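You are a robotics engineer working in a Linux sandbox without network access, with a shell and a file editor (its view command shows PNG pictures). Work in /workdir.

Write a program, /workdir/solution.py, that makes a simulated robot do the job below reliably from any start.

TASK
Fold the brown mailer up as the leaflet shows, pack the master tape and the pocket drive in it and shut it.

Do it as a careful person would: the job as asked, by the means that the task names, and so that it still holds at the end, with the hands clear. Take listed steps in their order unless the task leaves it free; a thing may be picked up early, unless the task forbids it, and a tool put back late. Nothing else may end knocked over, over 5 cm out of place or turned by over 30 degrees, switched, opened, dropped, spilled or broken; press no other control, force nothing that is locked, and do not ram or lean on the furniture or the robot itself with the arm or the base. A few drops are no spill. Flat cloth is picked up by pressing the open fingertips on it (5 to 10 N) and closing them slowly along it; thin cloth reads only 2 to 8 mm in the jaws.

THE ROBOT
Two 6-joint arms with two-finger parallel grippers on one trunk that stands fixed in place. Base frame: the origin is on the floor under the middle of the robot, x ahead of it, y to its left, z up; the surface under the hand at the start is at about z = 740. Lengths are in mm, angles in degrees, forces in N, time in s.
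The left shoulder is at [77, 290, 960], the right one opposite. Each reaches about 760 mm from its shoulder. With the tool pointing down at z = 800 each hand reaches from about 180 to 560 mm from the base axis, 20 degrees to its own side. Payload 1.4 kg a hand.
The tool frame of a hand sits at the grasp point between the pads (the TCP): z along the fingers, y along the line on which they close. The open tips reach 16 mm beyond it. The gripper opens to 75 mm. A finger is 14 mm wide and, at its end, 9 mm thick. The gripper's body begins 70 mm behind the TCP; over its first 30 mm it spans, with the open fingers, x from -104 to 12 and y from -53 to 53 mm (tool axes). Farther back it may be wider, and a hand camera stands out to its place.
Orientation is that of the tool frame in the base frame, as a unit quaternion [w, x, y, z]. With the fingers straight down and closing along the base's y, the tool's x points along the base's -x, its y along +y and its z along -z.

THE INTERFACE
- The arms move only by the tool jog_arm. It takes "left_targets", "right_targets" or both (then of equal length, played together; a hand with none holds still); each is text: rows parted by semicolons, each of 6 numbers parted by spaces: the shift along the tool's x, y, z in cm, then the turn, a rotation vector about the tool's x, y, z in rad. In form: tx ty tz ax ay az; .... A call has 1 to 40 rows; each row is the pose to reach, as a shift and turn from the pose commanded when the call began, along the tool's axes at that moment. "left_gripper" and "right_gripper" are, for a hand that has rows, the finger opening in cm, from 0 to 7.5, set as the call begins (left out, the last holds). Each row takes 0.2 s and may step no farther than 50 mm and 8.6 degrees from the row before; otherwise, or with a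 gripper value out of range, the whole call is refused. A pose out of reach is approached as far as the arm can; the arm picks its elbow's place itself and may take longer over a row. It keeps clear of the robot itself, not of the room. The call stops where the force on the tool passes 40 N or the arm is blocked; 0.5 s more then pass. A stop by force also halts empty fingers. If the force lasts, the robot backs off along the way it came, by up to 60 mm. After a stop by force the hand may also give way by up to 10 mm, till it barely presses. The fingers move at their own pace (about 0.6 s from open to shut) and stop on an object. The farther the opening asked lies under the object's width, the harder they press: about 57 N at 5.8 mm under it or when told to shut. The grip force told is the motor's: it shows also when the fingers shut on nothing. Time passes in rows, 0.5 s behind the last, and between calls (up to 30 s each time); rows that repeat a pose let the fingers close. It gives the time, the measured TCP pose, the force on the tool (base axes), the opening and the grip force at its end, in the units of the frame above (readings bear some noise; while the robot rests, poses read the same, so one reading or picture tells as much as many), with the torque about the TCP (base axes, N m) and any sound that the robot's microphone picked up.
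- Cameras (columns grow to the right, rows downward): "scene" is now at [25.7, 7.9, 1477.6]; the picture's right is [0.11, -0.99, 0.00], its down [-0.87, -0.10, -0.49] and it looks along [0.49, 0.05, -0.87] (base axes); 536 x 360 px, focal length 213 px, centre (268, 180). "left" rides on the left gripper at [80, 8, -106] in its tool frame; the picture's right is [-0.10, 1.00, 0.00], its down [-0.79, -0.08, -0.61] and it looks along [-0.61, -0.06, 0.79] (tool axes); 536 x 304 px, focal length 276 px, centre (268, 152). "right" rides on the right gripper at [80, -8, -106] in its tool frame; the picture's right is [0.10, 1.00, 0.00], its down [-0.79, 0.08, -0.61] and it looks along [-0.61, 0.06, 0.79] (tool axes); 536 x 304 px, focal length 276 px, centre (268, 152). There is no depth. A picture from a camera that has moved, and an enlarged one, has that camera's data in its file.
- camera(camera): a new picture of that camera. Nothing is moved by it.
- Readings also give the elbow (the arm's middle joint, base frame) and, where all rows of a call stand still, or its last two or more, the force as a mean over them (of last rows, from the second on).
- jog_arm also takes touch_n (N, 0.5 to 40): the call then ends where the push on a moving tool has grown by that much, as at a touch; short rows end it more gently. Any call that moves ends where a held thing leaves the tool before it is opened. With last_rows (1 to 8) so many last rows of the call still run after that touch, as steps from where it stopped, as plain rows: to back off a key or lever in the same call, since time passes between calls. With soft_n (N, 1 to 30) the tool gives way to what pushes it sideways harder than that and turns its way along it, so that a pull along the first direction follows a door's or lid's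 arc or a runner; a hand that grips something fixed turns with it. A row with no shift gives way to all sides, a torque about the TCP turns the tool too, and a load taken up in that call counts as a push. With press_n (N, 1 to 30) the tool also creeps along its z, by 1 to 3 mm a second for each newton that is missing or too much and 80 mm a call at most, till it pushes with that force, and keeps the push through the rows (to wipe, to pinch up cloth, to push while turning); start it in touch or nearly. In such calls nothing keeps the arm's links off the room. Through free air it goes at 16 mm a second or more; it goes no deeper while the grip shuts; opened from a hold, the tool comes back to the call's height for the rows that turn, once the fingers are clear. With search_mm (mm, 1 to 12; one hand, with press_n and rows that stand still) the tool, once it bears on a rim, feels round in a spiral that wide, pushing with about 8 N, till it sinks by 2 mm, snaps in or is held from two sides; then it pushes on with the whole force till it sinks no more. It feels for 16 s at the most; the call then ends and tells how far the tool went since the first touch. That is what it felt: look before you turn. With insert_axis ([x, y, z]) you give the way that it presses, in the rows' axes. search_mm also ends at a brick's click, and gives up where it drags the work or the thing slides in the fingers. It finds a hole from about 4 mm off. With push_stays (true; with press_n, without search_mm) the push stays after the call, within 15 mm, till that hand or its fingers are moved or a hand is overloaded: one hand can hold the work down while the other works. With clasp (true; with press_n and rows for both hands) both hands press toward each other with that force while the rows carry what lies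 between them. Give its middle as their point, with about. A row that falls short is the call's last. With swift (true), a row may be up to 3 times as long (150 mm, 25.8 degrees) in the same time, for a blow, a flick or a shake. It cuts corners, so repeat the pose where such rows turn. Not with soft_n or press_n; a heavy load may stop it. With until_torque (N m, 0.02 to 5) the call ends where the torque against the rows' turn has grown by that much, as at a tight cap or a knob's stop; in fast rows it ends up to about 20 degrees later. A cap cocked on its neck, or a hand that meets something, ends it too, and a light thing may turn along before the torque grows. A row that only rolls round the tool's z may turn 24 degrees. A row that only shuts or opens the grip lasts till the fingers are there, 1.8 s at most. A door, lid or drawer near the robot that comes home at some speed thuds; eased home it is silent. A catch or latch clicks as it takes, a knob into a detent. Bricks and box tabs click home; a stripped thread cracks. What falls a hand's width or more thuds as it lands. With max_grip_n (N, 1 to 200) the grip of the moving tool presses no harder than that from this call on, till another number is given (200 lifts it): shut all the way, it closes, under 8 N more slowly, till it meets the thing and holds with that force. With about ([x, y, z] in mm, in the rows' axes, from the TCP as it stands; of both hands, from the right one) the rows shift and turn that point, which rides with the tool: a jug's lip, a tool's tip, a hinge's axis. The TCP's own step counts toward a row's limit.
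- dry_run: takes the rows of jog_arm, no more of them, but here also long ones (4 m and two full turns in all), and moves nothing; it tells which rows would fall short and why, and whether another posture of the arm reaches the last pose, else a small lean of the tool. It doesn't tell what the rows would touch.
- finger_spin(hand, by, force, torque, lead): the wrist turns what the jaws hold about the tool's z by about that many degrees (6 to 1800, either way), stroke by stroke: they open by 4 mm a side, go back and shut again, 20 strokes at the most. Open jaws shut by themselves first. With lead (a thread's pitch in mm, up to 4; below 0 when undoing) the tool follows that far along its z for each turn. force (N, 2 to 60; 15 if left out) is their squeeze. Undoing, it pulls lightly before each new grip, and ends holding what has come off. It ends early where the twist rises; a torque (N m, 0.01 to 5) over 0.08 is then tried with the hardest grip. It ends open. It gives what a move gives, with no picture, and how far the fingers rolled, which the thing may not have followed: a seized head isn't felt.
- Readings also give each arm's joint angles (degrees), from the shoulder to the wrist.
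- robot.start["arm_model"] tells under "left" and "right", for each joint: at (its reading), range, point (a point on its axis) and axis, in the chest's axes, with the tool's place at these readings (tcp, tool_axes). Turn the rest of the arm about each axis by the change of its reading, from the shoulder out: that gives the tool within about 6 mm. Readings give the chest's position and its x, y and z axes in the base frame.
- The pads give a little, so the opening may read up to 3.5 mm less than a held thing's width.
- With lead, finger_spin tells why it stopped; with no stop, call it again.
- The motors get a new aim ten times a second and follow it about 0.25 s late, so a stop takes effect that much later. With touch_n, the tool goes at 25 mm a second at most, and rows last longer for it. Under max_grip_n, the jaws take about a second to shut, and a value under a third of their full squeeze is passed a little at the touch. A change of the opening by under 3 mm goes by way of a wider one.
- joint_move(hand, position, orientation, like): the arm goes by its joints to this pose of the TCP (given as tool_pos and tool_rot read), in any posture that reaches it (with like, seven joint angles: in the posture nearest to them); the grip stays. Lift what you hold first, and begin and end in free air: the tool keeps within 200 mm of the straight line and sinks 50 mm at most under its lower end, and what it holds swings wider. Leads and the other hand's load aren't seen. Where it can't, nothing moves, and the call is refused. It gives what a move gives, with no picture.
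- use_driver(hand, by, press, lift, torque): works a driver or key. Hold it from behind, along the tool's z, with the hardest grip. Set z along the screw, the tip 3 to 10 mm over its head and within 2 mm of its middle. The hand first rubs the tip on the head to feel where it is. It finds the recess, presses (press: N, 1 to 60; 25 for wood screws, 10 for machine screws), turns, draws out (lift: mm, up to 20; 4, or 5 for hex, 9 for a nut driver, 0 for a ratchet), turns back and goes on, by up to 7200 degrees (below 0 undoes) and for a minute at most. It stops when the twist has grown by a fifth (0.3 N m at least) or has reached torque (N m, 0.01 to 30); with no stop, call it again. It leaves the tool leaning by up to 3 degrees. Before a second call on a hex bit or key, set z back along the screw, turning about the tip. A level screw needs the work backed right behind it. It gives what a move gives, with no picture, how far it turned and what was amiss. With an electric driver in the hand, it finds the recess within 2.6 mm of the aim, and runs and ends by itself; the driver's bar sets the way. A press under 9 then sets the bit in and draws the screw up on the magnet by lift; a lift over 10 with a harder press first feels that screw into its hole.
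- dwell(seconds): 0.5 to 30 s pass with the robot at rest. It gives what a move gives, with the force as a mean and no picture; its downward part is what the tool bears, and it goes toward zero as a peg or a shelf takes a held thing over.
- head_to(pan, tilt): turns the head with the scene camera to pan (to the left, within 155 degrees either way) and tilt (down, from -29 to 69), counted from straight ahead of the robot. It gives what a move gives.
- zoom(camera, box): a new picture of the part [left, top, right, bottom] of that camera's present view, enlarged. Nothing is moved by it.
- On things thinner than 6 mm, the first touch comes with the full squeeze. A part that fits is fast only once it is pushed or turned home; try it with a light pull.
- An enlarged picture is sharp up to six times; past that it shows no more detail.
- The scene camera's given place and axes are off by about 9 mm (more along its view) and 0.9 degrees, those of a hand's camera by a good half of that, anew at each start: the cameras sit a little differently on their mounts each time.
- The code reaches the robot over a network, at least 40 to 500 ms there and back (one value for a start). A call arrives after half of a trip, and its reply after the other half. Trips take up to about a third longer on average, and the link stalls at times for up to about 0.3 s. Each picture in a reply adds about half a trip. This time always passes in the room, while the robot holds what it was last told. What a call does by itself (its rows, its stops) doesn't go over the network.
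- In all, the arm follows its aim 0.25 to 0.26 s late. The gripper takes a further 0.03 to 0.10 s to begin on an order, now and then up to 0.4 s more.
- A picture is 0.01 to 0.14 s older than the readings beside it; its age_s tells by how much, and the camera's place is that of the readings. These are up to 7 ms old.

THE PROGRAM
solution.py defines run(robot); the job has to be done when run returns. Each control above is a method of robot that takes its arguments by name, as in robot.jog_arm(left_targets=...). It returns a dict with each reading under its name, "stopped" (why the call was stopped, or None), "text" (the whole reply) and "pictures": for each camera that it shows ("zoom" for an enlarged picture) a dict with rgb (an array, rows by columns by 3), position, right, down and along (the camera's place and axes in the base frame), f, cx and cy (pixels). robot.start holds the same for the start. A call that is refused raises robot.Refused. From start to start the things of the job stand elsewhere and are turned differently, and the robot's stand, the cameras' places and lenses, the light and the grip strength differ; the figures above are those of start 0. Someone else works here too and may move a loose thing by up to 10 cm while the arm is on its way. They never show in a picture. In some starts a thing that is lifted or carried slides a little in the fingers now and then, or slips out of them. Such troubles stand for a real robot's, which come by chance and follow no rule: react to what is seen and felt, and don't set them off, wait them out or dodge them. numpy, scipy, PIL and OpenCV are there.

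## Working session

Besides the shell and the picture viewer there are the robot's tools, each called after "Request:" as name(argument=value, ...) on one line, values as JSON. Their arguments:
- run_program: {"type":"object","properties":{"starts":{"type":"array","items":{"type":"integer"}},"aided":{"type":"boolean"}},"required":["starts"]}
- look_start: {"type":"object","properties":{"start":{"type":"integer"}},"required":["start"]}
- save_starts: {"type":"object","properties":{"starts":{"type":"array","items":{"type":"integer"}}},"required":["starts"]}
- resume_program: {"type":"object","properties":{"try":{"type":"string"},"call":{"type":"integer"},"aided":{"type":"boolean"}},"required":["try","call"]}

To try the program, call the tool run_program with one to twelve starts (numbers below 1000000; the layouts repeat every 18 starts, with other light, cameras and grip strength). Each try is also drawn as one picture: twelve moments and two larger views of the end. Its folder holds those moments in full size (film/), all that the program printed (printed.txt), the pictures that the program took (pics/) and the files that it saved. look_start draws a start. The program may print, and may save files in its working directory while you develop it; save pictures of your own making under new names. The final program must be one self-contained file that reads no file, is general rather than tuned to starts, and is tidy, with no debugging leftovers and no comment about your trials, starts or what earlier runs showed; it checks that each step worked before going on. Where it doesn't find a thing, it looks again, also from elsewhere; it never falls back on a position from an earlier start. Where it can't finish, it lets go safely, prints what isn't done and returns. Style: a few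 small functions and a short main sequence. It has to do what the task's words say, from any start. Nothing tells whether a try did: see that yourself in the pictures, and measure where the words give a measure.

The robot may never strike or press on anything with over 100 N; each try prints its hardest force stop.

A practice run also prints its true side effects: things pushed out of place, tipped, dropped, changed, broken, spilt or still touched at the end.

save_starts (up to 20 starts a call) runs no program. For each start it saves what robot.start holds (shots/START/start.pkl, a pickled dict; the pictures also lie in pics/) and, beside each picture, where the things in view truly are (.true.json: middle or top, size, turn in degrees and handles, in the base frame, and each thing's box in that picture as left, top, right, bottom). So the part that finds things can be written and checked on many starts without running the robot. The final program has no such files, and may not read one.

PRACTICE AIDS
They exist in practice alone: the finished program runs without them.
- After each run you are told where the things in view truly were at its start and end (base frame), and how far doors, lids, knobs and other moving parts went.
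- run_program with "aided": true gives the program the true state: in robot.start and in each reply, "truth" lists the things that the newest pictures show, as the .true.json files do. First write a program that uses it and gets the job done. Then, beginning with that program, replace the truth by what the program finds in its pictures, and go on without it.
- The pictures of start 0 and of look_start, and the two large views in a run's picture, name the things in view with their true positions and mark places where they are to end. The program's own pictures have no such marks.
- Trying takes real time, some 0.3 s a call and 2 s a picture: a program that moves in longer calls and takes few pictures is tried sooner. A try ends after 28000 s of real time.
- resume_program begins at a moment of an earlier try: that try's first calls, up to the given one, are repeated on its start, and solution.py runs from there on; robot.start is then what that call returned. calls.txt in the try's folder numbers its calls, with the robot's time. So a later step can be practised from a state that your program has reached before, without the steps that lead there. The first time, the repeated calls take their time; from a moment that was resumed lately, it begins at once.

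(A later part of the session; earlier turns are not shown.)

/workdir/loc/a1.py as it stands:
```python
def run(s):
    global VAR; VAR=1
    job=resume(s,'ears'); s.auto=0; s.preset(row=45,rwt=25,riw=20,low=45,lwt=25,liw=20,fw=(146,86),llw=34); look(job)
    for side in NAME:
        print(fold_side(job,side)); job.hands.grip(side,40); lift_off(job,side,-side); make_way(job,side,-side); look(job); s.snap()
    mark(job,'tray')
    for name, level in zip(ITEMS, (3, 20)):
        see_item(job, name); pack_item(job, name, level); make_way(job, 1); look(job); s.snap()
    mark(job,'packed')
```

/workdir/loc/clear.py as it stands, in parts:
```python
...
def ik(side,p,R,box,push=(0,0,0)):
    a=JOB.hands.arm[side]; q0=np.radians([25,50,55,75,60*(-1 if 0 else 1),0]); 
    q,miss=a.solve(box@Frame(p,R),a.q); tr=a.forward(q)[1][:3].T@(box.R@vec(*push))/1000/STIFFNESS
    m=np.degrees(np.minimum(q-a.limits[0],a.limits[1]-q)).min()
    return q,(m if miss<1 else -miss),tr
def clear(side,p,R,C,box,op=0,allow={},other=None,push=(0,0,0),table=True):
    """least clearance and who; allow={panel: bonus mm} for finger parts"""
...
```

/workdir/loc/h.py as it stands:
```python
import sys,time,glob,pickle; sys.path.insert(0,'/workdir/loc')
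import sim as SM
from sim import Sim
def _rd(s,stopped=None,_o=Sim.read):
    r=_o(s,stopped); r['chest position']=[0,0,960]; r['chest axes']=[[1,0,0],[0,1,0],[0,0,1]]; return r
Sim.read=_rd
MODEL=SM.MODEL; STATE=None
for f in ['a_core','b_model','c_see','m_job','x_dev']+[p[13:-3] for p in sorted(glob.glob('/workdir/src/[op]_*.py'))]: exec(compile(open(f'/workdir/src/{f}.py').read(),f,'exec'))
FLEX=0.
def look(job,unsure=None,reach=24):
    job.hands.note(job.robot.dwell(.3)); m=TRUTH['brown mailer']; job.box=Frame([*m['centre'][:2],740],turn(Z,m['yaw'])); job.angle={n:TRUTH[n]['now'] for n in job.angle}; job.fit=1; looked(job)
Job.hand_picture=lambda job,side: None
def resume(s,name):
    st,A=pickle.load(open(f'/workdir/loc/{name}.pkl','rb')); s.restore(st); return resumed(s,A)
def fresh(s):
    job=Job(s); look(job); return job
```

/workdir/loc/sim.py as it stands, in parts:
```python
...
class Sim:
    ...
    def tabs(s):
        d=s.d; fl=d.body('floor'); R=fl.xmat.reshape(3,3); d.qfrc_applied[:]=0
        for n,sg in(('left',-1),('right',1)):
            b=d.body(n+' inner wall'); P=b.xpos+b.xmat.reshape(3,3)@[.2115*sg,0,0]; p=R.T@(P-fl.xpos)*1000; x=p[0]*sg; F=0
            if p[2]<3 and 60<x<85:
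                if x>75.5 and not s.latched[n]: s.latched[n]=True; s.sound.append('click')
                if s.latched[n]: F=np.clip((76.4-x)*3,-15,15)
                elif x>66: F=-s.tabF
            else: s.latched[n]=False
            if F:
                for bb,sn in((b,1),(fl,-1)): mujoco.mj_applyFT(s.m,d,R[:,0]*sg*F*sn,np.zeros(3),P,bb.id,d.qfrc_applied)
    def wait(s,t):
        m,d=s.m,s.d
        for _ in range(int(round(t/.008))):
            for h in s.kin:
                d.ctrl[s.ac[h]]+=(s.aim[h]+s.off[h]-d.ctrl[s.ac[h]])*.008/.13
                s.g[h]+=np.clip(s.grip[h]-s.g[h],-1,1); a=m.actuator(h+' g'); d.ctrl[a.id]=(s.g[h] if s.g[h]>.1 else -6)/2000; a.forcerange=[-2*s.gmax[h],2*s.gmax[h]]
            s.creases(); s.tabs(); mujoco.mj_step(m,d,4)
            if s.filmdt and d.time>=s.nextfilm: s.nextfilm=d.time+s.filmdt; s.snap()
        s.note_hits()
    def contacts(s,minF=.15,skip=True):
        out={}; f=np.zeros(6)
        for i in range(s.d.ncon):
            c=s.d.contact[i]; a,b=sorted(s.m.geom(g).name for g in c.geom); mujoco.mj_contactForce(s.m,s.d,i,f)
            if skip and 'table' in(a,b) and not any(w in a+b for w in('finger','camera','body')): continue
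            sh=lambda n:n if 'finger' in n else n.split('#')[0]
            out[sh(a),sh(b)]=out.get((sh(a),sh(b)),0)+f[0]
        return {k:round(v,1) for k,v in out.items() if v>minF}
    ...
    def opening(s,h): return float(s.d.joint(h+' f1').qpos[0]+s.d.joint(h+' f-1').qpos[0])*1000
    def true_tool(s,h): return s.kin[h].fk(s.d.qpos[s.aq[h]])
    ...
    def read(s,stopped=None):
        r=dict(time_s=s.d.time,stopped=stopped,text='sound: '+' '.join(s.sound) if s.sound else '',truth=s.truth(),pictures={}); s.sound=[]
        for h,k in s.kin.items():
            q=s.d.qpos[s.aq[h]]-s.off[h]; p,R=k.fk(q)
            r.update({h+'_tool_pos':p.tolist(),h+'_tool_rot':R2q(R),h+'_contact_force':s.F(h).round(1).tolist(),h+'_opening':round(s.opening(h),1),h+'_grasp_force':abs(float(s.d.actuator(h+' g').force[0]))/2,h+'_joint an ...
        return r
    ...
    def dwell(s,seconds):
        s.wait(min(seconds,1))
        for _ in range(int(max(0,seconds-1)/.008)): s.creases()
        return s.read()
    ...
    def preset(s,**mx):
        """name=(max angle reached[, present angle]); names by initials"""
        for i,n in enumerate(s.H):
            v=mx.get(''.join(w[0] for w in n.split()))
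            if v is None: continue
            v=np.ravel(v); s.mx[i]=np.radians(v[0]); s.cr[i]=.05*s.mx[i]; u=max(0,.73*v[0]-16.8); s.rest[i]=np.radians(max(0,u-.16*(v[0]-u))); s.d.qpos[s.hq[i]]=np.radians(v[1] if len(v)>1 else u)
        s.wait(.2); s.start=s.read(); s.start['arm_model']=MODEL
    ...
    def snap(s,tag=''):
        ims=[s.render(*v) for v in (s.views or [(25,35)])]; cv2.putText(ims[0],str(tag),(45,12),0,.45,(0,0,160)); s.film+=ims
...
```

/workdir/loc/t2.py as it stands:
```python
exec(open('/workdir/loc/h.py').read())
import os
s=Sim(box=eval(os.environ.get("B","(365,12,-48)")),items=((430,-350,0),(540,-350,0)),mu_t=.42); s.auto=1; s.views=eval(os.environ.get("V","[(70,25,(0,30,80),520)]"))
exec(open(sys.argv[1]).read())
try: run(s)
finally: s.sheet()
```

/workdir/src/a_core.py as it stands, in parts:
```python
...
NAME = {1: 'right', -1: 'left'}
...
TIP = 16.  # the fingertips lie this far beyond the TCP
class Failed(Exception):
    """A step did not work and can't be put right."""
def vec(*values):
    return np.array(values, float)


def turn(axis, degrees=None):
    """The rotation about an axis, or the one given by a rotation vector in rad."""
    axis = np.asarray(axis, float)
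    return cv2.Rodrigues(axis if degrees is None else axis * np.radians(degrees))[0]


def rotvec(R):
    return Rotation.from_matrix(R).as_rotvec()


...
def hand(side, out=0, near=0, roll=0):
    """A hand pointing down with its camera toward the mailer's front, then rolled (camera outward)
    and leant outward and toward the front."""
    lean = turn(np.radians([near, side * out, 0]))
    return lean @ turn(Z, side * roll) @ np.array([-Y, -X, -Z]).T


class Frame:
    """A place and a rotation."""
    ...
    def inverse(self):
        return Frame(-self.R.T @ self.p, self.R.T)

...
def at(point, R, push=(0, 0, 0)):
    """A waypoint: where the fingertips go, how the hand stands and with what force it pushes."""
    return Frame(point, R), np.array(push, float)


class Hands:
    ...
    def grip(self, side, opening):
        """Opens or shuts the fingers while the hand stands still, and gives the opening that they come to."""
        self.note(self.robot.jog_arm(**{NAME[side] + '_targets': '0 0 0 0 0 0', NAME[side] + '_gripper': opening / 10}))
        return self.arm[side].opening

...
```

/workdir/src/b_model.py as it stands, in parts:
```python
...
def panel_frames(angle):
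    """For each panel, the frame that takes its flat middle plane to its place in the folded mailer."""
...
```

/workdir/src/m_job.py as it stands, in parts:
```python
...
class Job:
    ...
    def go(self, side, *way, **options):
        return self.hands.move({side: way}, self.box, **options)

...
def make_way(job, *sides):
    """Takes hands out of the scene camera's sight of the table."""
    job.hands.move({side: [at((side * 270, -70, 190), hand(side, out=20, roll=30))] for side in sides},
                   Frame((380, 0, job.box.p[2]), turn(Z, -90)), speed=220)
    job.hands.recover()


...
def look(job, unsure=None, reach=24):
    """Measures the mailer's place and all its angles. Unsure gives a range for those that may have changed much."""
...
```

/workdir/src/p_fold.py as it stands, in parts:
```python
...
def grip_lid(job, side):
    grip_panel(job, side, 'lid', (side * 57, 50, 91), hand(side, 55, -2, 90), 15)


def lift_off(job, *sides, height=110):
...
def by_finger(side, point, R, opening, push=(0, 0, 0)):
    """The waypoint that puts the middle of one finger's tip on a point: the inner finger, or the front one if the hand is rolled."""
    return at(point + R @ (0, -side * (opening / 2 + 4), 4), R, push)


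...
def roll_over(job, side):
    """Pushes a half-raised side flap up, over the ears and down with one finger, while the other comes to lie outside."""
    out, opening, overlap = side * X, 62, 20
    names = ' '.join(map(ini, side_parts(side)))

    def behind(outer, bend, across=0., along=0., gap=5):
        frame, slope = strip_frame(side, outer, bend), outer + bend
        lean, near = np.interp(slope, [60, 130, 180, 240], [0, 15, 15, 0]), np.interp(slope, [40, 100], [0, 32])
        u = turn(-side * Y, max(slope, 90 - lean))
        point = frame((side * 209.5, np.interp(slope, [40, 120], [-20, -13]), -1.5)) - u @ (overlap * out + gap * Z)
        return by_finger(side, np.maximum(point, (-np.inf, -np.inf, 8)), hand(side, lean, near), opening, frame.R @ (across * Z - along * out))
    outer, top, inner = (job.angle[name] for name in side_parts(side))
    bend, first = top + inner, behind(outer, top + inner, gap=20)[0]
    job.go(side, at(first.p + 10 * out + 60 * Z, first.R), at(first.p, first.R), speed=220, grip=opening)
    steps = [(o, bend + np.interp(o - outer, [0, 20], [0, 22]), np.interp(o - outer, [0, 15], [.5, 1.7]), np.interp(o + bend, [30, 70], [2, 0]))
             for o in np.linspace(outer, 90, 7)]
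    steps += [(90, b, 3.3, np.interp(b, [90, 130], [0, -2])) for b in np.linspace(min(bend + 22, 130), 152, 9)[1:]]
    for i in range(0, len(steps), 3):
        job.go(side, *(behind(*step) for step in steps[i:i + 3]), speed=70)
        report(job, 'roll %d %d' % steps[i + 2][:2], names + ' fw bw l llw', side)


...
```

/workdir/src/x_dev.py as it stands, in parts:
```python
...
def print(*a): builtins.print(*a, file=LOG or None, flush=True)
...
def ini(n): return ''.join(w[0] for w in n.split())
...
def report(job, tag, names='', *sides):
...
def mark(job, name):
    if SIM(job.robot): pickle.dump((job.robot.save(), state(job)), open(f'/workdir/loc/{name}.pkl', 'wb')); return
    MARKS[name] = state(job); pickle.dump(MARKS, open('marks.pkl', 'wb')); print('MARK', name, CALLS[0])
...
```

View /workdir/pics/s.png

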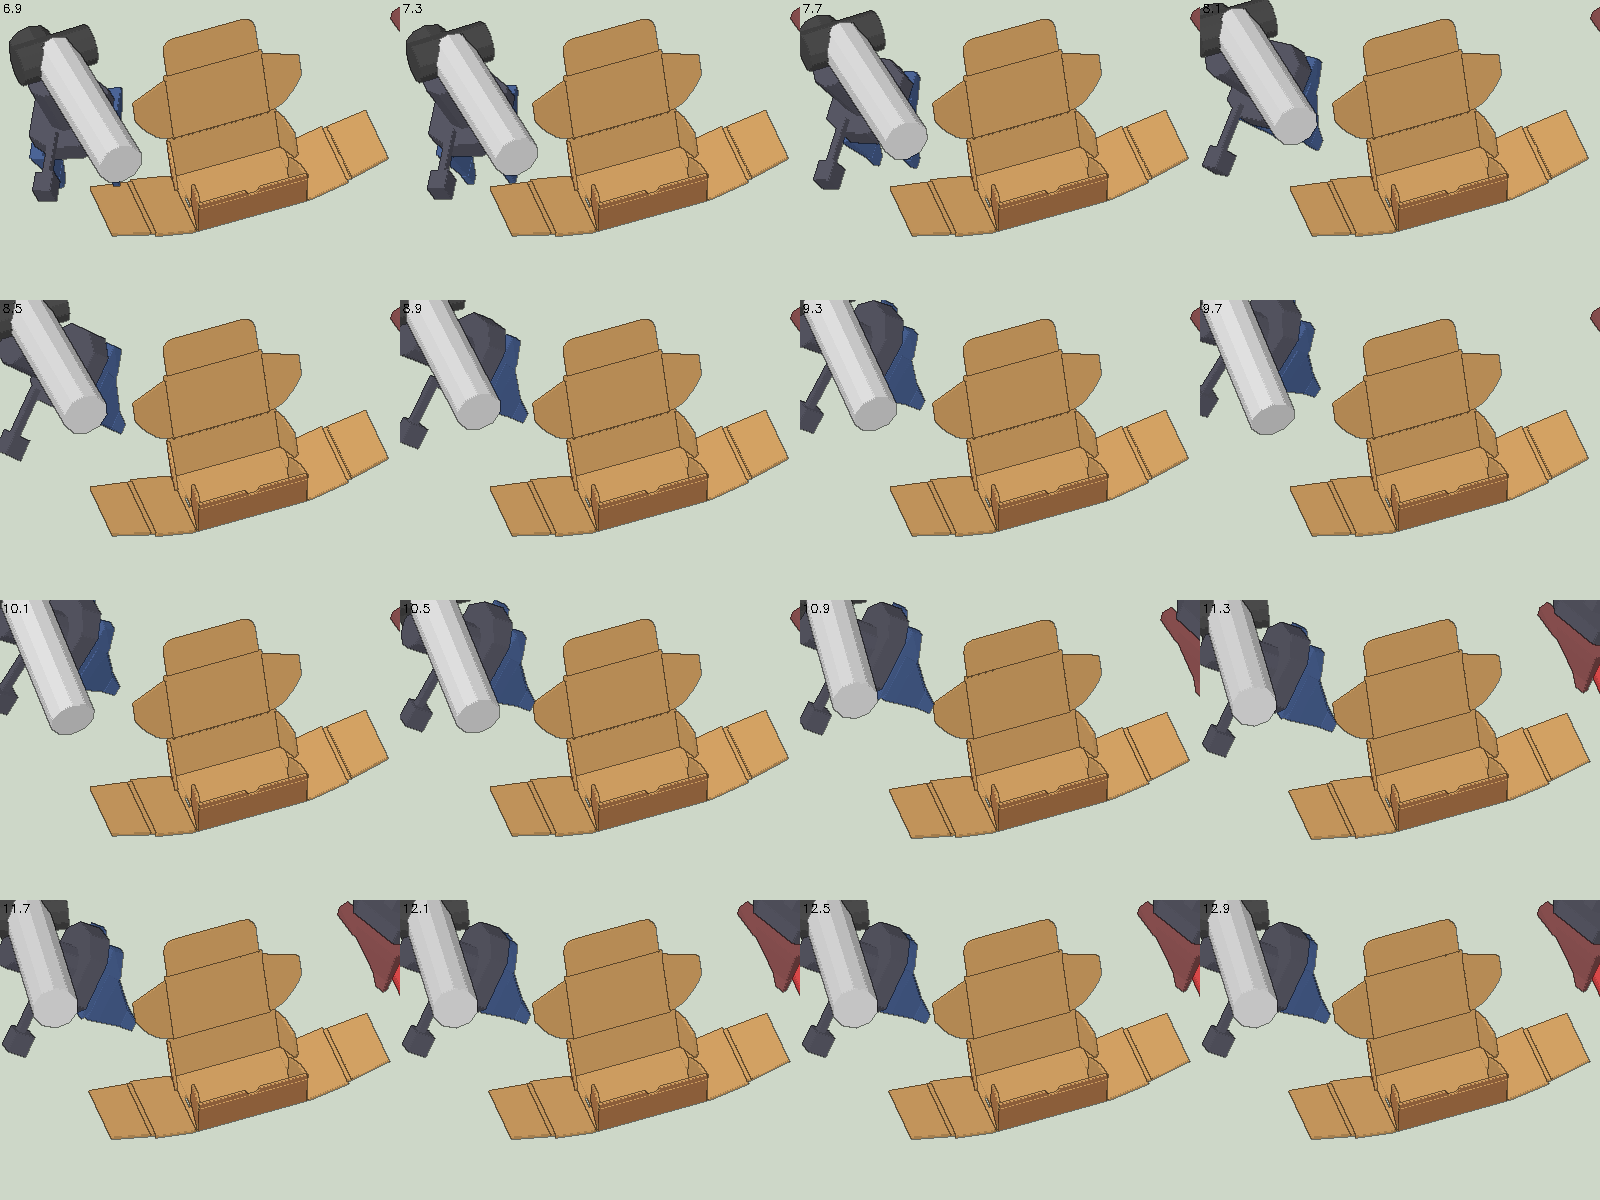

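```bash
cd /workdir; sed -n 10,24p src/p_fold.py; grep -n "def grip" -B3 -A8 src/a_core.py; grep -n "_gripper" loc/sim.py | cut -c1-200
```

```text
def grip_panel(job, side, name, point, R, force):
    """Grips a panel where it would be if it stood upright, sets it so and presses the mailer on the table by it."""
    upright = Frame(point, R)
    now = panel_frames(job.angle)[name] @ panel_frames({'front wall': 91, 'back wall': 91})[name].inverse() @ upright
    job.go(side, at(now(-95 * Z), now.R), speed=220, grip=56)
    job.go(side, at(now.p, now.R), speed=120)
    job.gripping.add(side)
    if not 1 < job.hands.grip(side, 0) < 8:
        raise Failed('the fingers missed the ' + name)
    job.go(side, at(upright.p + (job.now(side).p - now.p) * (1, 0, 1), R, -force * Z / 2), speed=50)
    job.go(side, at(job.now(side).p, R, -force * Z))


def grip_front(job, side, x=48, out=30, force=16):
239-                arm = self.arm[side]
240-                arm.sent, arm.aim, arm.push = rows[side][first:first + 40][-1]
241-
242:    def grip(self, side, opening):
243-        """Opens or shuts the fingers while the hand stands still, and gives the opening that they come to."""
244-        self.note(self.robot.jog_arm(**{NAME[side] + '_targets': '0 0 0 0 0 0', NAME[side] + '_gripper': opening / 10}))
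245-        return self.arm[side].opening
246-
247-    def dwell(self, seconds):
248-        self.note(self.robot.dwell(seconds=seconds))
249-
250-    def recover(self):
160:                if h+'_gripper' in a: s.grip[h]=a[h+'_gripper']*10
```

```bash
cd /workdir; cat > loc/a2.py <<'E'
def run(s):
    job=resume(s,'ears'); s.auto=0; s.preset(row=45,rwt=25,riw=20,low=45,lwt=25,liw=20,fw=(146,86),llw=34); look(job)
    j=s.jog_arm
    def jog(**a):
        r=j(**a); print({k:v for k,v in a.items() if 'targets' not in k}, s.opening('left'), s.contacts(), s.box()[0]); return r
    s.jog_arm=jog
    try: grip_lid(job,-1)
    except Failed: s.showc=1; report(job,'x','bw l llw',-1)
E
V="[(-20,50,(-50,20,80),560)]" python3 loc/t2.py loc/a2.py | cut -c1-430; git status 2>/dev/null | head -3; grep -n "grip=56" -r src | cat -A | head
```

```text
look      #6 fit 1.00 box [380.  22. 740.] -90.0 err [0. 0.] 0.0 tilt 0 fw=86(86) bw=69(69) rfe=100(100) rbe=78(78) row=15(15) lfe=100(100) lbe=78(78) llw=8(8) low=15(15)
{'left_gripper': 5.6} 56.0000001665305 {} [380.   22.  741.5]
{} 56.00080377813113 {} [349.7 -44.4 741.5]
{'left_gripper': 0.0} -0.017807431533215817 {} [349.7 -44.5 741.5]
x         #9 t=13 box [350 -44 742] -91/0 bw=70 l=0 llw=6 L [-59.   84.8  84.5] F [ 0.4  0.1 -0.4] op -0.0 LIMIT {'left': (11, [5.0, 62.0, 47.0, 88.0, 33.0, -84.0])} NEAR L.f|llw C 
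src/p_fold.py:15:    job.go(side, at(now(-95 * Z), now.R), speed=220, grip=56)$
```

```bash
cd /workdir; cat > loc/a2.py <<'E'
def run(s):
    job=resume(s,'ears'); s.auto=0; s.preset(row=45,rwt=25,riw=20,low=45,lwt=25,liw=20,fw=(146,86),llw=34); look(job)
    w=s.wait; n=[0]
    def wait(t):
        w(t); c=s.contacts(.02)
        if c and n[0]<3:
            n[0]+=1; p,R=s.true_tool('left'); T=job.box.inverse()@Frame(p,R)@Frame(TIP*Z); print(c,T.p,T.R.T.round(2).tolist(), panel_frames(job.angle)['left lid wing']([(-124,157,0),(-124,187,0)])); s.snap()
    s.wait=wait
    try: grip_lid(job,-1)
    except Failed: pass
E
V="[(-90,10,(-50,60,120),360),(0,89,(-80,60,120),360)]" python3 loc/t2.py loc/a2.py | cut -c1-430
```

```text
look      #6 fit 1.00 box [380.  22. 740.] -90.0 err [0. 0.] 0.0 tilt 0 fw=86(86) bw=69(69) rfe=100(100) rbe=78(78) row=15(15) lfe=100(100) lbe=78(78) llw=8(8) low=15(15)
{('left finger-1#0', 'left lid wing'): np.float64(11.3)} [-120.4  116.8  117.7] [[-0.57, -0.27, -0.77], [0.01, 0.94, -0.33], [0.82, -0.2, -0.54]] [[-123.5   82.9  102.5]
 [-123.5   93.6  130.5]]
```

```bash
cd /workdir; cat > loc/c3.py <<'E'
exec(open('/workdir/loc/clear.py').read())
for bx in ((385,25),(378,0)):
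  BOX=Frame((*bx,740),turn(Z,-90)); print('box',bx)
  for bw in (62,70):
    T=panel_frames({'back wall':bw})['lid']@panel_frames({'back wall':91})['lid'].inverse()
    for out in (55,62,68,75):
      for near in (-2,):
        now=T@Frame((-57,50,91),hand(-1,out,near,90)); s=''
        for d in (95,50,0):
            q,m,tr=ik(-1,now(-d*Z),now.R,BOX); s+=' %4.0f %s'%(m,np.degrees(q).round().astype(int))
        q,m,tr=ik(-1,vec(-57,50,91),hand(-1,out,near,90),BOX,(0,0,-15))
        print(bw,out,s,'trail',np.degrees(tr).round(1))
E
python3 loc/c3.py
```

```text
box (385, 25)
62 55  -142 [  2  67  37  81  34 -87] -112 [  6  69  37  88  32 -81]    1 [ 11  72  38  86  31 -73] trail [ 0.   4.3  2.7  3.8 10.1 -0.1]
62 62   -54 [ -1  83  13  88  28 -93]  -84 [  4  79  21  88  26 -84]   10 [  9  68  50  78  24 -73] trail [ 0.   4.2  2.6  3.8 11.4 -0.1]
62 68  -155 [ -3  70  39  88  23 -96]  -38 [  2  74  39  88  21 -87]   16 [  8  66  57  71  19 -72] trail [ 0.   4.2  2.5  3.8 12.3 -0.1]
62 75   -99 [  -5   82   24   88   18 -106]  -25 [  1  73  47  88  15 -92]   10 [  7  63  66  60  13 -69] trail [ 0.   4.1  2.4  3.9 13.  -0.1]
70 55   -66 [  2  66  35  88  34 -88]    5 [  6  60  53  82  33 -81]   22 [ 11  57  64  66  32 -71] trail [ 0.   4.3  2.7  3.8 10.1 -0.1]
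70 62   -42 [ -1  64  45  88  28 -93]    9 [  4  59  60  78  27 -84]   23 [ 10  56  70  60  25 -71] trail [ 0.   4.2  2.6  3.8 11.4 -0.1]
70 68   -40 [ -3  65  50  88  23 -99]   11 [  2  59  64  77  21 -87]   17 [  8  55  75  54  20 -70] trail [ 0.   4.2  2.5  3.8 12.3 -0.1]
70 75   -59 [  -5   68   52   88   18 -109]   11 [  1  61  67  77  15 -92]   11 [  7  54  82  44  13 -67] trail [ 0.   4.1  2.4  3.9 13.  -0.1]
box (378, 0)
62 55  -128 [  5  67  37  83  33 -83]  -86 [  9  77  21  88  31 -76]   10 [ 14  69  45  78  30 -68] trail [ 0.   4.3  2.8  5.   9.6 -0.1]
62 62  -142 [  2  71  31  88  27 -88]   -7 [  7  70  41  88  25 -78]   20 [ 12  64  56  68  24 -66] trail [ 0.   4.3  2.8  5.3 10.8 -0.1]
62 68  -112 [  0  80  21  88  22 -92]    5 [  5  68  51  83  20 -80]   16 [ 11  62  65  58  18 -63] trail [ 0.   4.2  2.7  5.5 11.4 -0.1]
62 75   -79 [ -2  76  39  88  16 -99]   11 [  4  66  59  77  13 -81]   10 [ 10  58  76  41  12 -54] trail [ 0.   4.2  2.5  6.  11.6 -0.1]
70 55   -14 [  5  61  46  88  33 -83]   13 [  9  57  59  75  32 -75]   28 [ 15  55  68  59  32 -66] trail [ 0.   4.3  2.8  5.   9.6 -0.1]
70 62     1 [  2  59  55  86  27 -87]   18 [  7  55  66  69  26 -77]   23 [ 13  53  75  51  25 -64] trail [ 0.   4.3  2.8  5.3 10.8 -0.1]
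70 68     3 [  0  60  60  85  22 -92]   18 [  6  55  71  65  20 -78]   17 [ 12  52  81  42  20 -61] trail [ 0.   4.2  2.7  5.5 11.4 -0.1]
70 75     1 [  -2   62   63   87   16 -100]   11 [  4  56  76  61  14 -80]   11 [ 10  50  89  27  14 -53] trail [ 0.   4.2  2.5  6.  11.6 -0.1]
```

```bash
cd /workdir; python3 - <<'E'
p='src/p_fold.py'; s=open(p).read()
s=s.replace("""    job.go(side, at(now(-95 * Z), now.R), speed=220, grip=56)
    job.go(side, at(now.p, now.R), speed=120)""","""    rolled = R @ turn(rotvec(R.T @ now.R) * (.3, 1, 1))  # the arm can't follow the whole slant of the lid
    job.go(side, at(now(-95 * Z), rolled), speed=220, grip=56)
    job.go(side, at(now.p, rolled), speed=100)""")
open(p,'w').write(s)
E
cat > loc/c3.py <<'E'
exec(open('/workdir/loc/clear.py').read())
for bx in ((385,25),(378,0)):
  BOX=Frame((*bx,740),turn(Z,-90)); print('box',bx)
  for bw in (62,70):
    T=panel_frames({'back wall':bw})['lid']@panel_frames({'back wall':91})['lid'].inverse()
    for out in (55,62):
      for k in (0,.3):
        R=hand(-1,out,-2,90); now=T@Frame((-57,50,91),R); s=''; Q=R@turn(rotvec(R.T@now.R)*(k,1,1))
        for d in (95,50,0):
            q,m,tr=ik(-1,now(-d*Z),Q,BOX); s+=' %4.0f %s'%(m,np.degrees(q).round().astype(int))
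        print(bw,out,k,s)
E
python3 loc/c3.py; V="[(25,25,(0,20,80),560)]" python3 loc/t2.py loc/a1.py | sed 's/NEAR.*//' | cut -c1-230
```

```text
box (385, 25)
62 55 0    22 [  2  51  64  65  35 -65]   32 [  6  47  76  50  35 -57]   33 [ 12  46  85  35  36 -48]
62 55 0.3     7 [  2  59  50  80  34 -72]   23 [  6  54  64  64  33 -64]   31 [ 11  52  75  48  33 -55]
62 62 0    22 [ -1  53  66  66  28 -69]   25 [  4  49  78  49  28 -58]   26 [ 10  47  87  31  29 -46]
62 62 0.3     7 [ -1  60  54  80  27 -76]   24 [  4  55  68  62  26 -66]   24 [  9  52  79  43  27 -53]
70 55 0    25 [  2  44  74  62  35 -71]   32 [  7  42  83  48  35 -63]   33 [ 12  42  91  33  36 -53]
70 55 0.3    15 [  2  49  65  72  34 -76]   30 [  6  47  75  58  34 -68]   32 [ 12  46  84  42  34 -58]
70 62 0    24 [ -1  47  75  63  28 -76]   25 [  4  44  85  46  28 -64]   26 [ 10  43  93  28  29 -52]
70 62 0.3    15 [ -1  51  68  72  28 -81]   25 [  4  48  78  56  27 -70]   25 [ 10  46  87  37  27 -58]
box (378, 0)
62 55 0    29 [  5  48  70  58  35 -59]   33 [  9  45  80  44  35 -51]   34 [ 15  45  88  30  37 -42]
62 55 0.3    15 [  5  55  57  73  33 -67]   30 [  9  52  69  57  33 -58]   31 [ 14  50  78  42  34 -49]
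62 62 0    25 [  2  49  73  57  27 -62]   25 [  7  47  83  40  28 -51]   27 [ 13  46  91  23  30 -39]
62 62 0.3    17 [  2  56  62  71  27 -70]   24 [  7  52  73  53  26 -59]   25 [ 13  50  83  35  27 -46]
70 55 0    32 [  5  42  78  56  35 -65]   33 [ 10  40  87  42  35 -57]   34 [ 16  41  93  27  37 -48]
70 55 0.3    22 [  5  46  70  65  34 -71]   32 [ 10  45  79  51  34 -62]   32 [ 15  44  86  36  35 -53]
70 62 0    25 [  2  44  81  54  28 -69]   26 [  8  42  90  38  28 -57]   27 [ 14  42  96  21  30 -45]
70 62 0.3    24 [  2  48  74  64  27 -74]   25 [  7  45  83  47  27 -63]   26 [ 13  45  91  29  28 -50]
look      #6 fit 1.00 box [380.  22. 740.] -90.0 err [0. 0.] 0.0 tilt 0 fw=86(86) bw=69(69) rfe=100(100) rbe=78(78) row=15(15) lfe=100(100) lbe=78(78) llw=8(8) low=15(15)
held      #11 t=15 box [377  21 742] -91/0 fw=85 bw=86 l=3 L [-59.   54.5  89.6] F [ -0.2  -0.3 -14.7] op 2.9 
look      #12 fit 1.00 box [377.3  21.3 740. ] -90.7 err [0. 0.] 0.0 tilt 0 fw=85(85) bw=86(86) rfe=99(99) rbe=78(78) row=12(12) lfe=99(99) lbe=78(78) low=13(13)
roll 38 23 #14 t=20 box [376  22 742] -91/0 row=34 rwt=16 riw=12 fw=85 bw=85 l=4 llw=0 R [205.4 -17.5  71.5] F [-2.   0.6 -1.5] op 61.9 
roll 77 23 #15 t=22 box [376  22 742] -91/0 row=73 rwt=21 riw=15 fw=85 bw=84 l=5 llw=0 R [127.  -11.5  99.9] F [-1.1  1.3 -1.3] op 61.9 
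roll 90 55 #16 t=23 box [377  23 742] -91/0 row=90 rwt=35 riw=18 fw=85 bw=85 l=4 llw=-0 R [85.5 -9.8 85.2] F [-2.2  1.3 -4.7] op 61.9 
roll 90 103 #17 t=24 box [377  23 742] -90/0 row=90 rwt=85 riw=19 fw=85 bw=85 l=4 llw=-0 R [ 74.4 -10.   54.5] F [ 0.1  0.8 -4.6] op 62.0 
roll 90 152 #18 t=25 box [377  23 742] -90/0 row=89 rwt=95 riw=56 fw=86 bw=85 l=3 llw=-0 R [ 86.6 -10.5  33. ] F [ 2.4  1.1 -5.1] op 62.1 
deep      #20 t=27 box [378  23 742] -90/0 row=88 rwt=91 riw=54 fw=86 bw=85 R [71.1 -9.7 29.1] F [ 1.3  1.  -1.4] op 46.1 
  TEXT#21 sound: click
shut      #21 t=29 box [377  23 742] -90/0 row=90 rwt=94 riw=86 fw=86 bw=85 R [78.6 -9.5 28.5] F [-0.4  1.  -2.4] op 9.2 
True
look      #30 fit 1.00 box [ 238.9 -250.9  740. ] -35.6 err [0. 0.] 0.0 tilt 50 fw=85(85) bw=85(85) rfe=89(89) rbe=88(88) row=82(82) rwt=61(61) riw=64(64) lfe=99(99) lbe=78(78) low=15(15)Traceback (most recent call last):
  File "/workdir/loc/t2.py", line 5, in <module>
    try: run(s)
         ~~~^^^
  File "<string>", line 5, in run
  File "p_fold", line 250, in fold_side
  File "p_fold", line 30, in grip_lid
  File "p_fold", line 20, in grip_panel
Failed: the fingers missed the lid
```

```bash
cd /workdir; sed -i 's/hand(side, 55, -2, 90), 15)/hand(side, 55, 1, 90), 15)/' src/p_fold.py; python3 - <<'E'
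p='loc/sim.py'; s=open(p).read()
a=s.index("            if p[2]<3 and 60<x<85:"); b=s.index("    def wait(s,t):")
s=s[:a]+'''            Fz=0
            if p[2]<2 and 74.8<x<85 and not s.latched[n]: s.latched[n]=True; s.sound.append('click')
            if s.latched[n]: F=np.clip((76.4-x)*3,-15,15); Fz=np.clip(-1-p[2],-3,3)*3
            if F:
                for bb,sn in((b,1),(fl,-1)): mujoco.mj_applyFT(s.m,d,(R[:,0]*sg*F+R[:,2]*Fz)*sn,np.zeros(3),P,bb.id,d.qfrc_applied)
'''+s[b:]
open(p,'w').write(s)
E
V="[(25,25,(0,20,80),560)]" python3 loc/t2.py loc/a1.py | sed 's/NEAR.*//' | cut -c1-230 | grep -v '^roll'
```

```text
look      #6 fit 1.00 box [380.  22. 740.] -90.0 err [0. 0.] 0.0 tilt 0 fw=86(86) bw=69(69) rfe=100(100) rbe=78(78) row=15(15) lfe=100(100) lbe=78(78) llw=8(8) low=15(15)
held      #11 t=15 box [382  18 742] -89/0 fw=84 bw=89 l=2 L [-56.2  53.5  92.4] F [ -0.1  -0.2 -14.8] op 2.9 
look      #12 fit 1.00 box [381.9  18.5 740. ] -89.4 err [0. 0.] 0.0 tilt 0 fw=84(84) bw=89(89) rfe=99(99) rbe=78(78) row=11(11) lfe=99(99) lbe=78(78) low=12(12)
deep      #20 t=27 box [382  19 742] -89/0 row=88 rwt=90 riw=56 fw=85 bw=88 R [ 71.7 -12.2  26.7] F [ 1.2  1.7 -2.1] op 46.1 
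  TEXT#21 sound: click
shut      #21 t=29 box [382  20 742] -89/0 row=90 rwt=98 riw=83 fw=86 bw=88 R [ 79.4 -11.5  25.8] F [-0.5  1.3 -2.6] op 9.1 
True
look      #30 fit 1.00 box [355.4  61.8 740. ] -101.9 err [0. 0.] 0.0 tilt 1 fw=76(76) bw=74(74) rfe=82(82) rbe=78(78) row=36(36) rwt=-28(-28) riw=203(203) lfe=98(98) lbe=77(77) llw=5(5) low=9(9)
held      #35 t=49 box [324  74 777] -111/43 fw=77 bw=70 l=62 R [86.1 47.4 58.1] F [ 0.6 -2.4 -8.1] op 0.5 GUARD 17 Rcam/body 
look      #36 fit 1.00 box [288.3  52.1 740. ] -105.4 err [0. 0.] 0.0 tilt 66 fw=78(78) bw=70(70) l=78(78) rfe=106(106) rbe=96(96) row=72(72) rwt=9(9) riw=201(201) lfe=98(98) lbe=77(77) llw=4(4) low=12(12)
flatten   #38 t=54 box [263  39 790] -96/70 llw=4 l=79 bw=71 L [-110.    76.1  125.7] F [ 0.3  0.7 -1.1] op -0.0 
flat      #39 t=55 box [261  39 791] -95/71 llw=4 l=79 bw=71 L [-149.     4.1  136.1] F [-0.8 -0.8  3.1] op -0.0 
STOPPED forceTraceback (most recent call last):
  File "/workdir/loc/t2.py", line 5, in <module>
    try: run(s)
         ~~~^^^
  File "<string>", line 5, in run
  File "p_fold", line 264, in fold_side
  File "p_fold", line 209, in roll_over
  File "m_job", line 21, in go
  File "a_core", line 237, in move
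Failed: a move was cut short
```

```bash
cd /workdir; python3 - <<'E'
p='loc/sim.py'; s=open(p).read()
a=s.index("            if s.latched[n]: F=np.clip((76.4-x)"); b=s.index("    def wait(s,t):")
s=s[:a]+'''            if s.latched[n]:
                for k in(' outer wall',' wall top',' inner wall'): i=s.H.index(n+k); s.m.jnt_stiffness[s.hj[i]]=4; s.m.qpos_spring[s.hq[i]]=np.pi/2
'''+s[b:]
open(p,'w').write(s)
E
V="[(25,25,(0,20,80),560)]" python3 loc/t2.py loc/a1.py | sed 's/NEAR.*//' | cut -c1-230 | grep -v '^roll'
```

```text
look      #6 fit 1.00 box [380.  22. 740.] -90.0 err [0. 0.] 0.0 tilt 0 fw=86(86) bw=69(69) rfe=100(100) rbe=78(78) row=15(15) lfe=100(100) lbe=78(78) llw=8(8) low=15(15)
held      #11 t=15 box [382  18 742] -89/0 fw=84 bw=89 l=2 L [-56.2  53.5  92.4] F [ -0.1  -0.2 -14.8] op 2.9 
look      #12 fit 1.00 box [381.9  18.5 740. ] -89.4 err [0. 0.] 0.0 tilt 0 fw=84(84) bw=89(89) rfe=99(99) rbe=78(78) row=11(11) lfe=99(99) lbe=78(78) low=12(12)
deep      #20 t=27 box [382  19 742] -89/0 row=88 rwt=90 riw=56 fw=85 bw=88 R [ 71.7 -12.2  26.7] F [ 1.2  1.7 -2.1] op 46.1 
  TEXT#21 sound: click
shut      #21 t=29 box [382  19 742] -89/0 row=90 rwt=90 riw=90 fw=85 bw=88 R [ 79.5 -11.4  25.8] F [-0.5  1.3 -2.6] op 9.2 
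True
look      #30 fit 1.00 box [381.1  20.7 740. ] -87.8 err [0. 0.] 0.0 tilt 0 fw=85(85) bw=84(84) rfe=90(90) rbe=90(90) row=90(90) rwt=90(90) riw=90(90) lfe=99(99) lbe=78(78) low=11(11)
held      #35 t=49 box [387  22 742] -88/0 fw=85 bw=89 l=2 R [57.5 56.7 96.3] F [  0.2  -0.3 -14.8] op 2.9 GUARD 18 Rcam/body 
look      #36 fit 1.00 box [386.2  22.1 740. ] -88.1 err [0. 0.] 0.0 tilt 0 fw=85(85) bw=89(89) rfe=90(90) rbe=90(90) row=90(90) rwt=90(90) riw=90(90) lfe=99(99) lbe=77(77) low=11(11)
flatten   #38 t=54 box [387  23 742] -90/0 llw=-14 l=6 bw=85 L [-103.5   58.9  123. ] F [ 0.1  2.9 -1.5] op -0.0 
flat      #39 t=55 box [385  21 742] -88/0 llw=0 l=4 bw=87 L [-147.8    8.1  139.7] F [-0.4 -0.7  1.3] op -0.0 
deep      #47 t=69 box [383  18 742] -90/0 low=88 lwt=92 liw=57 fw=86 bw=86 L [-70.8 -12.8  25.1] F [-1.5  1.8 -2. ] op 46.1 
  TEXT#48 sound: click
shut      #48 t=71 box [382  18 742] -90/0 low=90 lwt=90 liw=90 fw=86 bw=87 L [-76.7 -12.8  24.1] F [-0.   1.5 -2.4] op 9.2 
True
look      #55 fit 1.00 box [382.4  18.5 740. ] -89.5 err [0. 0.] 0.0 tilt 0 fw=84(84) bw=85(85) rfe=90(90) rbe=90(90) row=90(90) rwt=90(90) riw=90(90) lfe=90(90) lbe=90(90) low=90(90) lwt=90(90) liw=90(90)
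item master tape [449.0, -323.4, 748.5] -11.2 0 False
item master tape [449.6, -322.7, 748.5] -11.5 0 False
gripped   #58 t=86 box [382  18 742] -90/0  R [339.3  66.7  11.4] F [ 0.2 -0.  -1.9] op 57.8 GUARD 18 Lcam/body 
lowered   #61 t=94 box [382  18 742] -90/0 l=1 fw=84 R [-3.6  0.5 17.8] F [ 0.4  0.9 -1.3] op 57.9 
packed    #63 t=97 box [382  18 742] -90/0 l=1 fw=84 R [  1.7 -23.6 115.1] F [ 0.  -0.4  1.9] op 64.0 
look      #65 fit 1.00 box [382.4  18.5 740. ] -89.5 err [0. 0.] 0.0 tilt 0 fw=84(84) bw=84(84) rfe=90(90) rbe=90(90) row=90(90) rwt=90(90) riw=90(90) lfe=90(90) lbe=90(90) low=90(90) lwt=90(90) liw=90(90)
item pocket drive [548.9, -330.5, 748.0] -12.9 0 False
item pocket drive [549.2, -330.0, 748.0] -13.2 0 False
gripped   #68 t=106 box [382  18 742] -90/0  R [348.  165.7  11.8] F [ 0.2  0.3 -1.6] op 45.9 
lowered   #71 t=114 box [382  18 742] -90/0 l=1 fw=84 R [-2.9  0.6 34.6] F [-0.   0.8 -1.4] op 45.9 
packed    #73 t=117 box [382  18 742] -90/0 l=0 fw=84 R [ -1.5 -20.7 118.8] F [ 0.4 -0.3  0.9] op 52.0 
look      #75 fit 1.00 box [382.4  18.5 740. ] -89.5 err [0. 0.] 0.0 tilt 0 fw=84(84) bw=84(84) rfe=90(90) rbe=90(90) row=90(90) rwt=90(90) riw=90(90) lfe=90(90) lbe=90(90) low=90(90) lwt=90(90) liw=90(90)
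```

```bash
cd /workdir; cat > src/p_lid.py <<'E'


def fold_wing(job, side):
    """Pushes a wing round with the front finger and pinches it flat against the lid. The hand then holds the lid."""
    name, R, opening = NAME[side] + ' lid wing', hand(side, 74, 0, 90), 52
    names = 'bw l ' + ini(name)

    def behind(angle, gap=5, force=0):
        frame = panel_frames({**job.angle, name: angle})[name]
        return by_finger(side, frame((side * 106, 155, -1.5 - gap)), R, opening, force * frame.R @ Z)
    start = job.angle[name]
    job.go(side, at(behind(start, 22)[0](-45 * Z) - 60 * Y + 15 * Z, R), at(behind(start, 22)[0](-45 * Z), R), speed=200, grip=opening)
    job.go(side, behind(start, 22))
    for a, b in ((start, 45), (55, 95), (105, 135)):
        job.go(side, *[behind(a, force=np.interp(a - start, [0, 15], [0, 4])) for a in np.linspace(a, b, 4)], speed=45)
        report(job, 'wing %d' % b, names, side, -side)
    job.gripping.add(side)
    if not 6 < job.hands.grip(side, 7) < 16:
        raise Failed('the fingers missed the ' + name)
    report(job, 'pinch', names, side, -side)
    job.go(side, at(behind(168)[0].p - (opening - 10) / 2 * Y, R))
    job.go(side, at(job.now(side).p, R, -11 * Z))
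    report(job, 'hold', names, side, -side)
    job.angle[name] = 95


TUCKED = 112  # bent so far, the tuck flap just passes the front wall and keeps most of its spring


def fold_tuck(job):
    """Pushes the tuck flap over with the front finger, and brings the other finger against the lid."""
    opening = 54

    def behind(angle, gap=0, force=0):
        frame = panel_frames({**job.angle, 'tuck flap': angle})['tuck flap']
        R = turn(X, np.interp(angle, [40, TUCKED], [0, -30])) @ hand(1, 55, 0, 90)
        return by_finger(1, frame((22, 246, -gap - np.interp(angle, [0, 60], [6.5, 10]))), R, opening, force * frame.R @ Z)
    first = behind(0, 18)[0]
    job.go(1, at(first(-85 * Z) - 70 * Y, first.R), at(first(-85 * Z), first.R), speed=200, grip=opening)
    job.go(1, at(first.p, first.R))
    for a, b in ((0, 40), (50, 80), (90, TUCKED)):
        job.go(1, *[behind(a, force=np.interp(a, [0, 15], [0, 6])) for a in np.linspace(a, b, 4)], speed=45)
        report(job, 'tuck %d' % b, 'bw l tf', 1, -1)
    job.hands.grip(1, 36)
    report(job, 'straddle', 'bw l tf', 1, -1)


def lid_frame(angle):
    return panel_frames({'back wall': 89, 'lid': angle})['lid']


def on_lid(angle):
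    """The force that shuts the lid and neither tips nor slides the mailer."""
    return lid_frame(angle).R @ vec(0, -min(7, 2.6 / np.tan(np.radians(max(angle, 1)))), 2.6)


def shut_lid(job):
    grasp = lid_frame(0).inverse() @ job.now(1)
    job.go(1, at(job.now(1).p, job.now(1).R, -7 * Z))
    lift_off(job, -1)
    make_way(job, -1)
    report(job, 'free', 'bw l tf llw rlw', 1)
    for a, b in ((8, 24), (32, 48), (52, 58), (62, 70)):
        job.go(1, *[(lid_frame(a) @ grasp, on_lid(a)) for a in np.linspace(a, b, 3)], speed=50)
        report(job, 'lid %d' % b, 'fw bw l tf llw rlw', 1)
    opening = 48
    spot = grasp((0, -22, -4))

    def press(angle, slant, force):
        R = turn(X, slant) @ hand(1, 50, 0, 90)
        return at(lid_frame(angle)(spot) + R @ (0, opening / 2 + 4, 4), R, force * lid_frame(angle).R @ Z)
    job.go(1, press(72, 15, 2.6), press(76, 0, 3), speed=40, grip=opening)
    report(job, 'let go', 'fw bw l tf llw rlw', 1)
    job.go(1, press(84, -5, 5), press(92, -10, 9), speed=40)
    report(job, 'home', 'fw bw l tf llw rlw', 1)
    job.hands.dwell(10)
    job.go(1, press(90, -10, 0), at(press(90, -10, 0)[0].p + 70 * Z, press(90, -10, 0)[0].R), speed=40)
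    report(job, 'shut', 'fw bw l tf llw rlw', 1)
E
cat > loc/a3.py <<'E'
def run(s):
    job=resume(s,'packed'); s.auto=1; look(job)
    grip_lid(job,-1); job.angle.update({'back wall':88,'lid':2}); look(job)
    fold_wing(job,1); lift_off(job,-1); report(job,'off','bw l rlw llw',1)
    fold_wing(job,-1); s.wait(2); lift_off(job,1); report(job,'off','bw l rlw llw',-1); mark(job,'wings')
    fold_tuck(job); mark(job,'tuck'); shut_lid(job)
E
V="[(15,30,(0,20,100),480)]" python3 loc/t2.py loc/a3.py | cut -c1-330
```

```text
look      #76 fit 1.00 box [382.4  18.5 740. ] -89.5 err [0. 0.] 0.0 tilt 0 fw=84(84) bw=84(84) rfe=90(90) rbe=90(90) row=90(90) rwt=90(90) riw=90(90) lfe=90(90) lbe=90(90) low=90(90) lwt=90(90) liw=90(90)
look      #82 fit 1.00 box [386.4  16.6 740. ] -88.9 err [0. 0.] 0.0 tilt 0 fw=84(84) bw=90(90) rfe=90(90) rbe=90(90) row=90(90) rwt=90(90) riw=90(90) lfe=90(90) lbe=90(90) low=90(90) lwt=90(90) liw=90(90)
wing 45   #85 t=135 box [384  18 742] -90/0 bw=91 l=1 rlw=29 R [100.6  64.2 102.9] F [-4.5 -2.4 -0.8] op 51.9 L [-58.6  48.8  95.6] F [  0.1   0.1 -14.9] op 2.9 NEAR L.body|llw:8 L.body|tf:14 L.f|l L.f|llw L.f|tf R.f|rlw
wing 95   #86 t=136 box [385  18 742] -90/0 bw=91 l=0 rlw=89 R [ 74.8  50.7 103.3] F [-5.3  0.5 -0.7] op 52.0 L [-59.   49.4  95.4] F [  0.2   0.1 -14.8] op 2.9 NEAR L.body|llw:8 L.body|tf:14 L.f|l L.f|llw L.f|tf R.f|rlw
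wing 135  #87 t=138 box [387  17 742] -88/0 bw=88 l=4 rlw=132 R [ 59.3  63.5 104.8] F [-7.2  2.3 -1.5] op 52.1 L [-60.4  53.8  95.2] F [  0.2  -0.4 -14.7] op 2.9 NEAR L.body|llw:8 L.body|tf:13 L.f|l L.f|llw L.f|tf R.f|rlw
pinch     #88 t=139 box [388  17 742] -88/1 bw=85 l=6 rlw=168 R [ 52.9  57.7 104.1] F [-4.4  2.3 -0.5] op 7.4 L [-61.8  56.8  94.9] F [  0.5  -0.7 -14.5] op 2.9 NEAR L.body|llw:7 L.body|tf:12 L.f|l L.f|llw L.f|tf R.f|rlw
hold      #90 t=141 box [388  18 742] -88/0 bw=85 l=7 rlw=168 R [ 53.   56.3 101.1] F [  0.1  -0.3 -10.2] op 7.5 L [-61.1  56.5  94.4] F [  0.4  -0.7 -14.1] op 2.9 NEAR L.body|llw:7 L.body|tf:12 L.f|l L.f|llw L.f|tf R.f|l R.f|rlw
off       #94 t=146 box [388  18 742] -88/0 bw=88 l=2 rlw=167 llw=0 R [53.5 55.3 98.6] F [ 0.2 -0.2 -9.8] op 7.7 NEAR L.body|llw:7 L.body|tf:12 L.f|l L.f|llw L.f|tf R.f|l R.f|rlw
wing 45   #97 t=151 box [374   6 742] -77/0 bw=88 l=1 llw=11 L [-95.1  52.3 101.1] F [ 3.  -0.6 -0.4] op 52.0 R [53.8 53.2 96.7] F [ 0.1  0.1 -9.6] op 7.8 NEAR L.f|llw R.f|l R.f|rlw
wing 95   #98 t=153 box [370   1 742] -73/0 bw=88 l=1 llw=7 L [-70.7  52.3 106.6] F [ 3.3 -0.3 -0.5] op 52.0 R [54.6 52.8 96.3] F [-0.3  0.3 -9.8] op 8.1 NEAR L.f|llw R.f|l R.f|rlw
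wing 135  #99 t=154 box [372   2 742] -75/0 bw=87 l=1 llw=7 L [-48.3  64.9 113.5] F [ 2.4  0.7 -1.2] op 52.0 R [55.2 53.4 95.9] F [-0.5  0.2 -9.8] op 7.9 NEAR L.f|l L.f|llw R.f|l R.f|rlw
pinch     #100 t=156 box [373   3 742] -76/0 bw=87 l=1 llw=7 L [-47.8  64.7 113.4] F [ 2.1  0.7 -1.1] op 7.0 R [55.4 53.8 95.6] F [-0.5  0.2 -9.7] op 7.8 NEAR R.f|l R.f|rlw
hold      #102 t=158 box [373   4 742] -77/0 bw=88 l=1 llw=8 L [-55.4  40.8  67.6] F [ 1.7 -0.4 -3.4] op 7.0 R [55.6 53.6 95.1] F [-0.6  0.2 -9.6] op 7.8 HITS left body|left lid wing 9 NEAR L.body|llw:-1 L.f|l L.f|llw R.f|l R.f|rlw
off       #106 t=165 box [374   4 742] -75/0 bw=87 l=1 rlw=114 llw=8 L [-57.2  40.4  65.3] F [ 2.2 -0.3 -3.2] op 7.0 HITS left body|left lid wing 8 NEAR L.body|llw:-1 L.f|bw L.f|l L.f|llw R.f|l R.f|rlw
tuck 40   #109 t=170 box [344   6 742] -89/0 bw=91 l=4 tf=1 R [ 25.7  34.9 168.9] F [-0.6 -0.4 -1.4] op 54.0 L [-58.5  35.2  58.7] F [ 1.6 -0.1 -1.9] op 7.0 HITS left body|left lid wing 2 NEAR L.body|llw:-1 L.camera|table:14 L.f|bw L.f|l L.f|llw R.f|tf
tuck 80   #110 t=172 box [342   5 742] -90/0 bw=91 l=2 tf=1 R [ 28.5  38.5 138.4] F [ 0.5 -0.7  0.3] op 54.0 L [-58.5  35.2  58.7] F [ 1.5 -0.1 -1.8] op 7.0 NEAR L.body|llw:4 L.camera|table:14 R.f|l R.f|tf
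tuck 112  #111 t=173 box [342   5 742] -90/0 bw=88 l=1 tf=1 R [ 28.3  52.8 114. ] F [ 0.3 -0.2  0.4] op 54.0 L [-58.5  35.2  58.6] F [ 1.5 -0.1 -1.8] op 7.0 NEAR L.body|llw:3 L.camera|table:14 R.f|l R.f|tf
straddle  #112 t=174 box [342   5 742] -90/0 bw=85 l=1 tf=1 R [ 28.3  52.6 113.8] F [ 0.3 -0.1  0.5] op 36.0 L [-58.5  35.1  58.6] F [ 1.5 -0.1 -1.8] op 7.0 NEAR L.body|llw:3 L.camera|table:14
free      #120 t=186 box [335   2 742] -84/0 bw=85 l=1 tf=0 llw=8 rlw=113 R [41.6 50.3 86.1] F [-0.4  0.1 -1.2] op 36.0 NEAR L.body|llw:3 L.camera|table:14 L.f|bw L.f|l L.f|llw R.body|tf:13
lid 24    #121 t=188 box [318   3 742] -93/0 fw=84 bw=91 l=2 tf=0 llw=7 rlw=113 R [47.8 18.1 79.2] F [-0.5  0.2 -0.7] op 36.0 HITS right body|tuck flap 1 NEAR R.body|l:7 R.body|rlw:11 R.body|tf:-1 R.f|l R.f|rlw
lid 48    #122 t=190 box [299   3 752] -102/11 fw=84 bw=91 l=4 tf=1 llw=7 rlw=113 R [41.1  2.7 75.2] F [-0.2  0.3 -0.3] op 36.0 HITS right body|tuck flap 2, lid|right body 4 NEAR R.body|l:-1 R.body|rlw:1 R.body|tf:-2
lid 58    #123 t=191 box [264  -2 742] -121/0 fw=84 bw=91 l=8 tf=1 llw=7 rlw=113 R [37.9  3.5 76. ] F [-1.3  1.1 -2.2] op 35.9 HITS lid|right body 1 NEAR R.body|l:-1 R.body|tf:-0 R.f|l R.f|tf
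lid 70    #124 t=193 box [240   9 742] -125/0 fw=84 bw=91 l=6 tf=0 llw=7 rlw=113 R [36.8 -0.  66.7] F [-0.5  0.5 -1. ] op 35.9 NEAR R.body|l:-2 R.body|tf:1 R.f|l R.f|tf
let go    #125 t=195 box [231  13 742] -128/0 fw=84 bw=88 l=2 tf=0 llw=7 rlw=113 R [ 36.3 -27.1  76.9] F [ 0.4 -0.5  0.6] op 48.0 NEAR R.body|l:8 R.body|tf:11 R.f|l R.f|tf
home      #126 t=196 box [231  13 742] -128/0 fw=84 bw=87 l=2 tf=0 llw=7 rlw=113 R [ 50.8 -36.2  51.1] F [ 0.5 -0.2  0.3] op 48.0
shut      #128 t=200 box [231  13 742] -128/0 fw=84 bw=85 l=2 tf=0 llw=7 rlw=113 R [ 28.1 -21.6 150. ] F [ 1.7 -0.2  2.4] op 48.0
```

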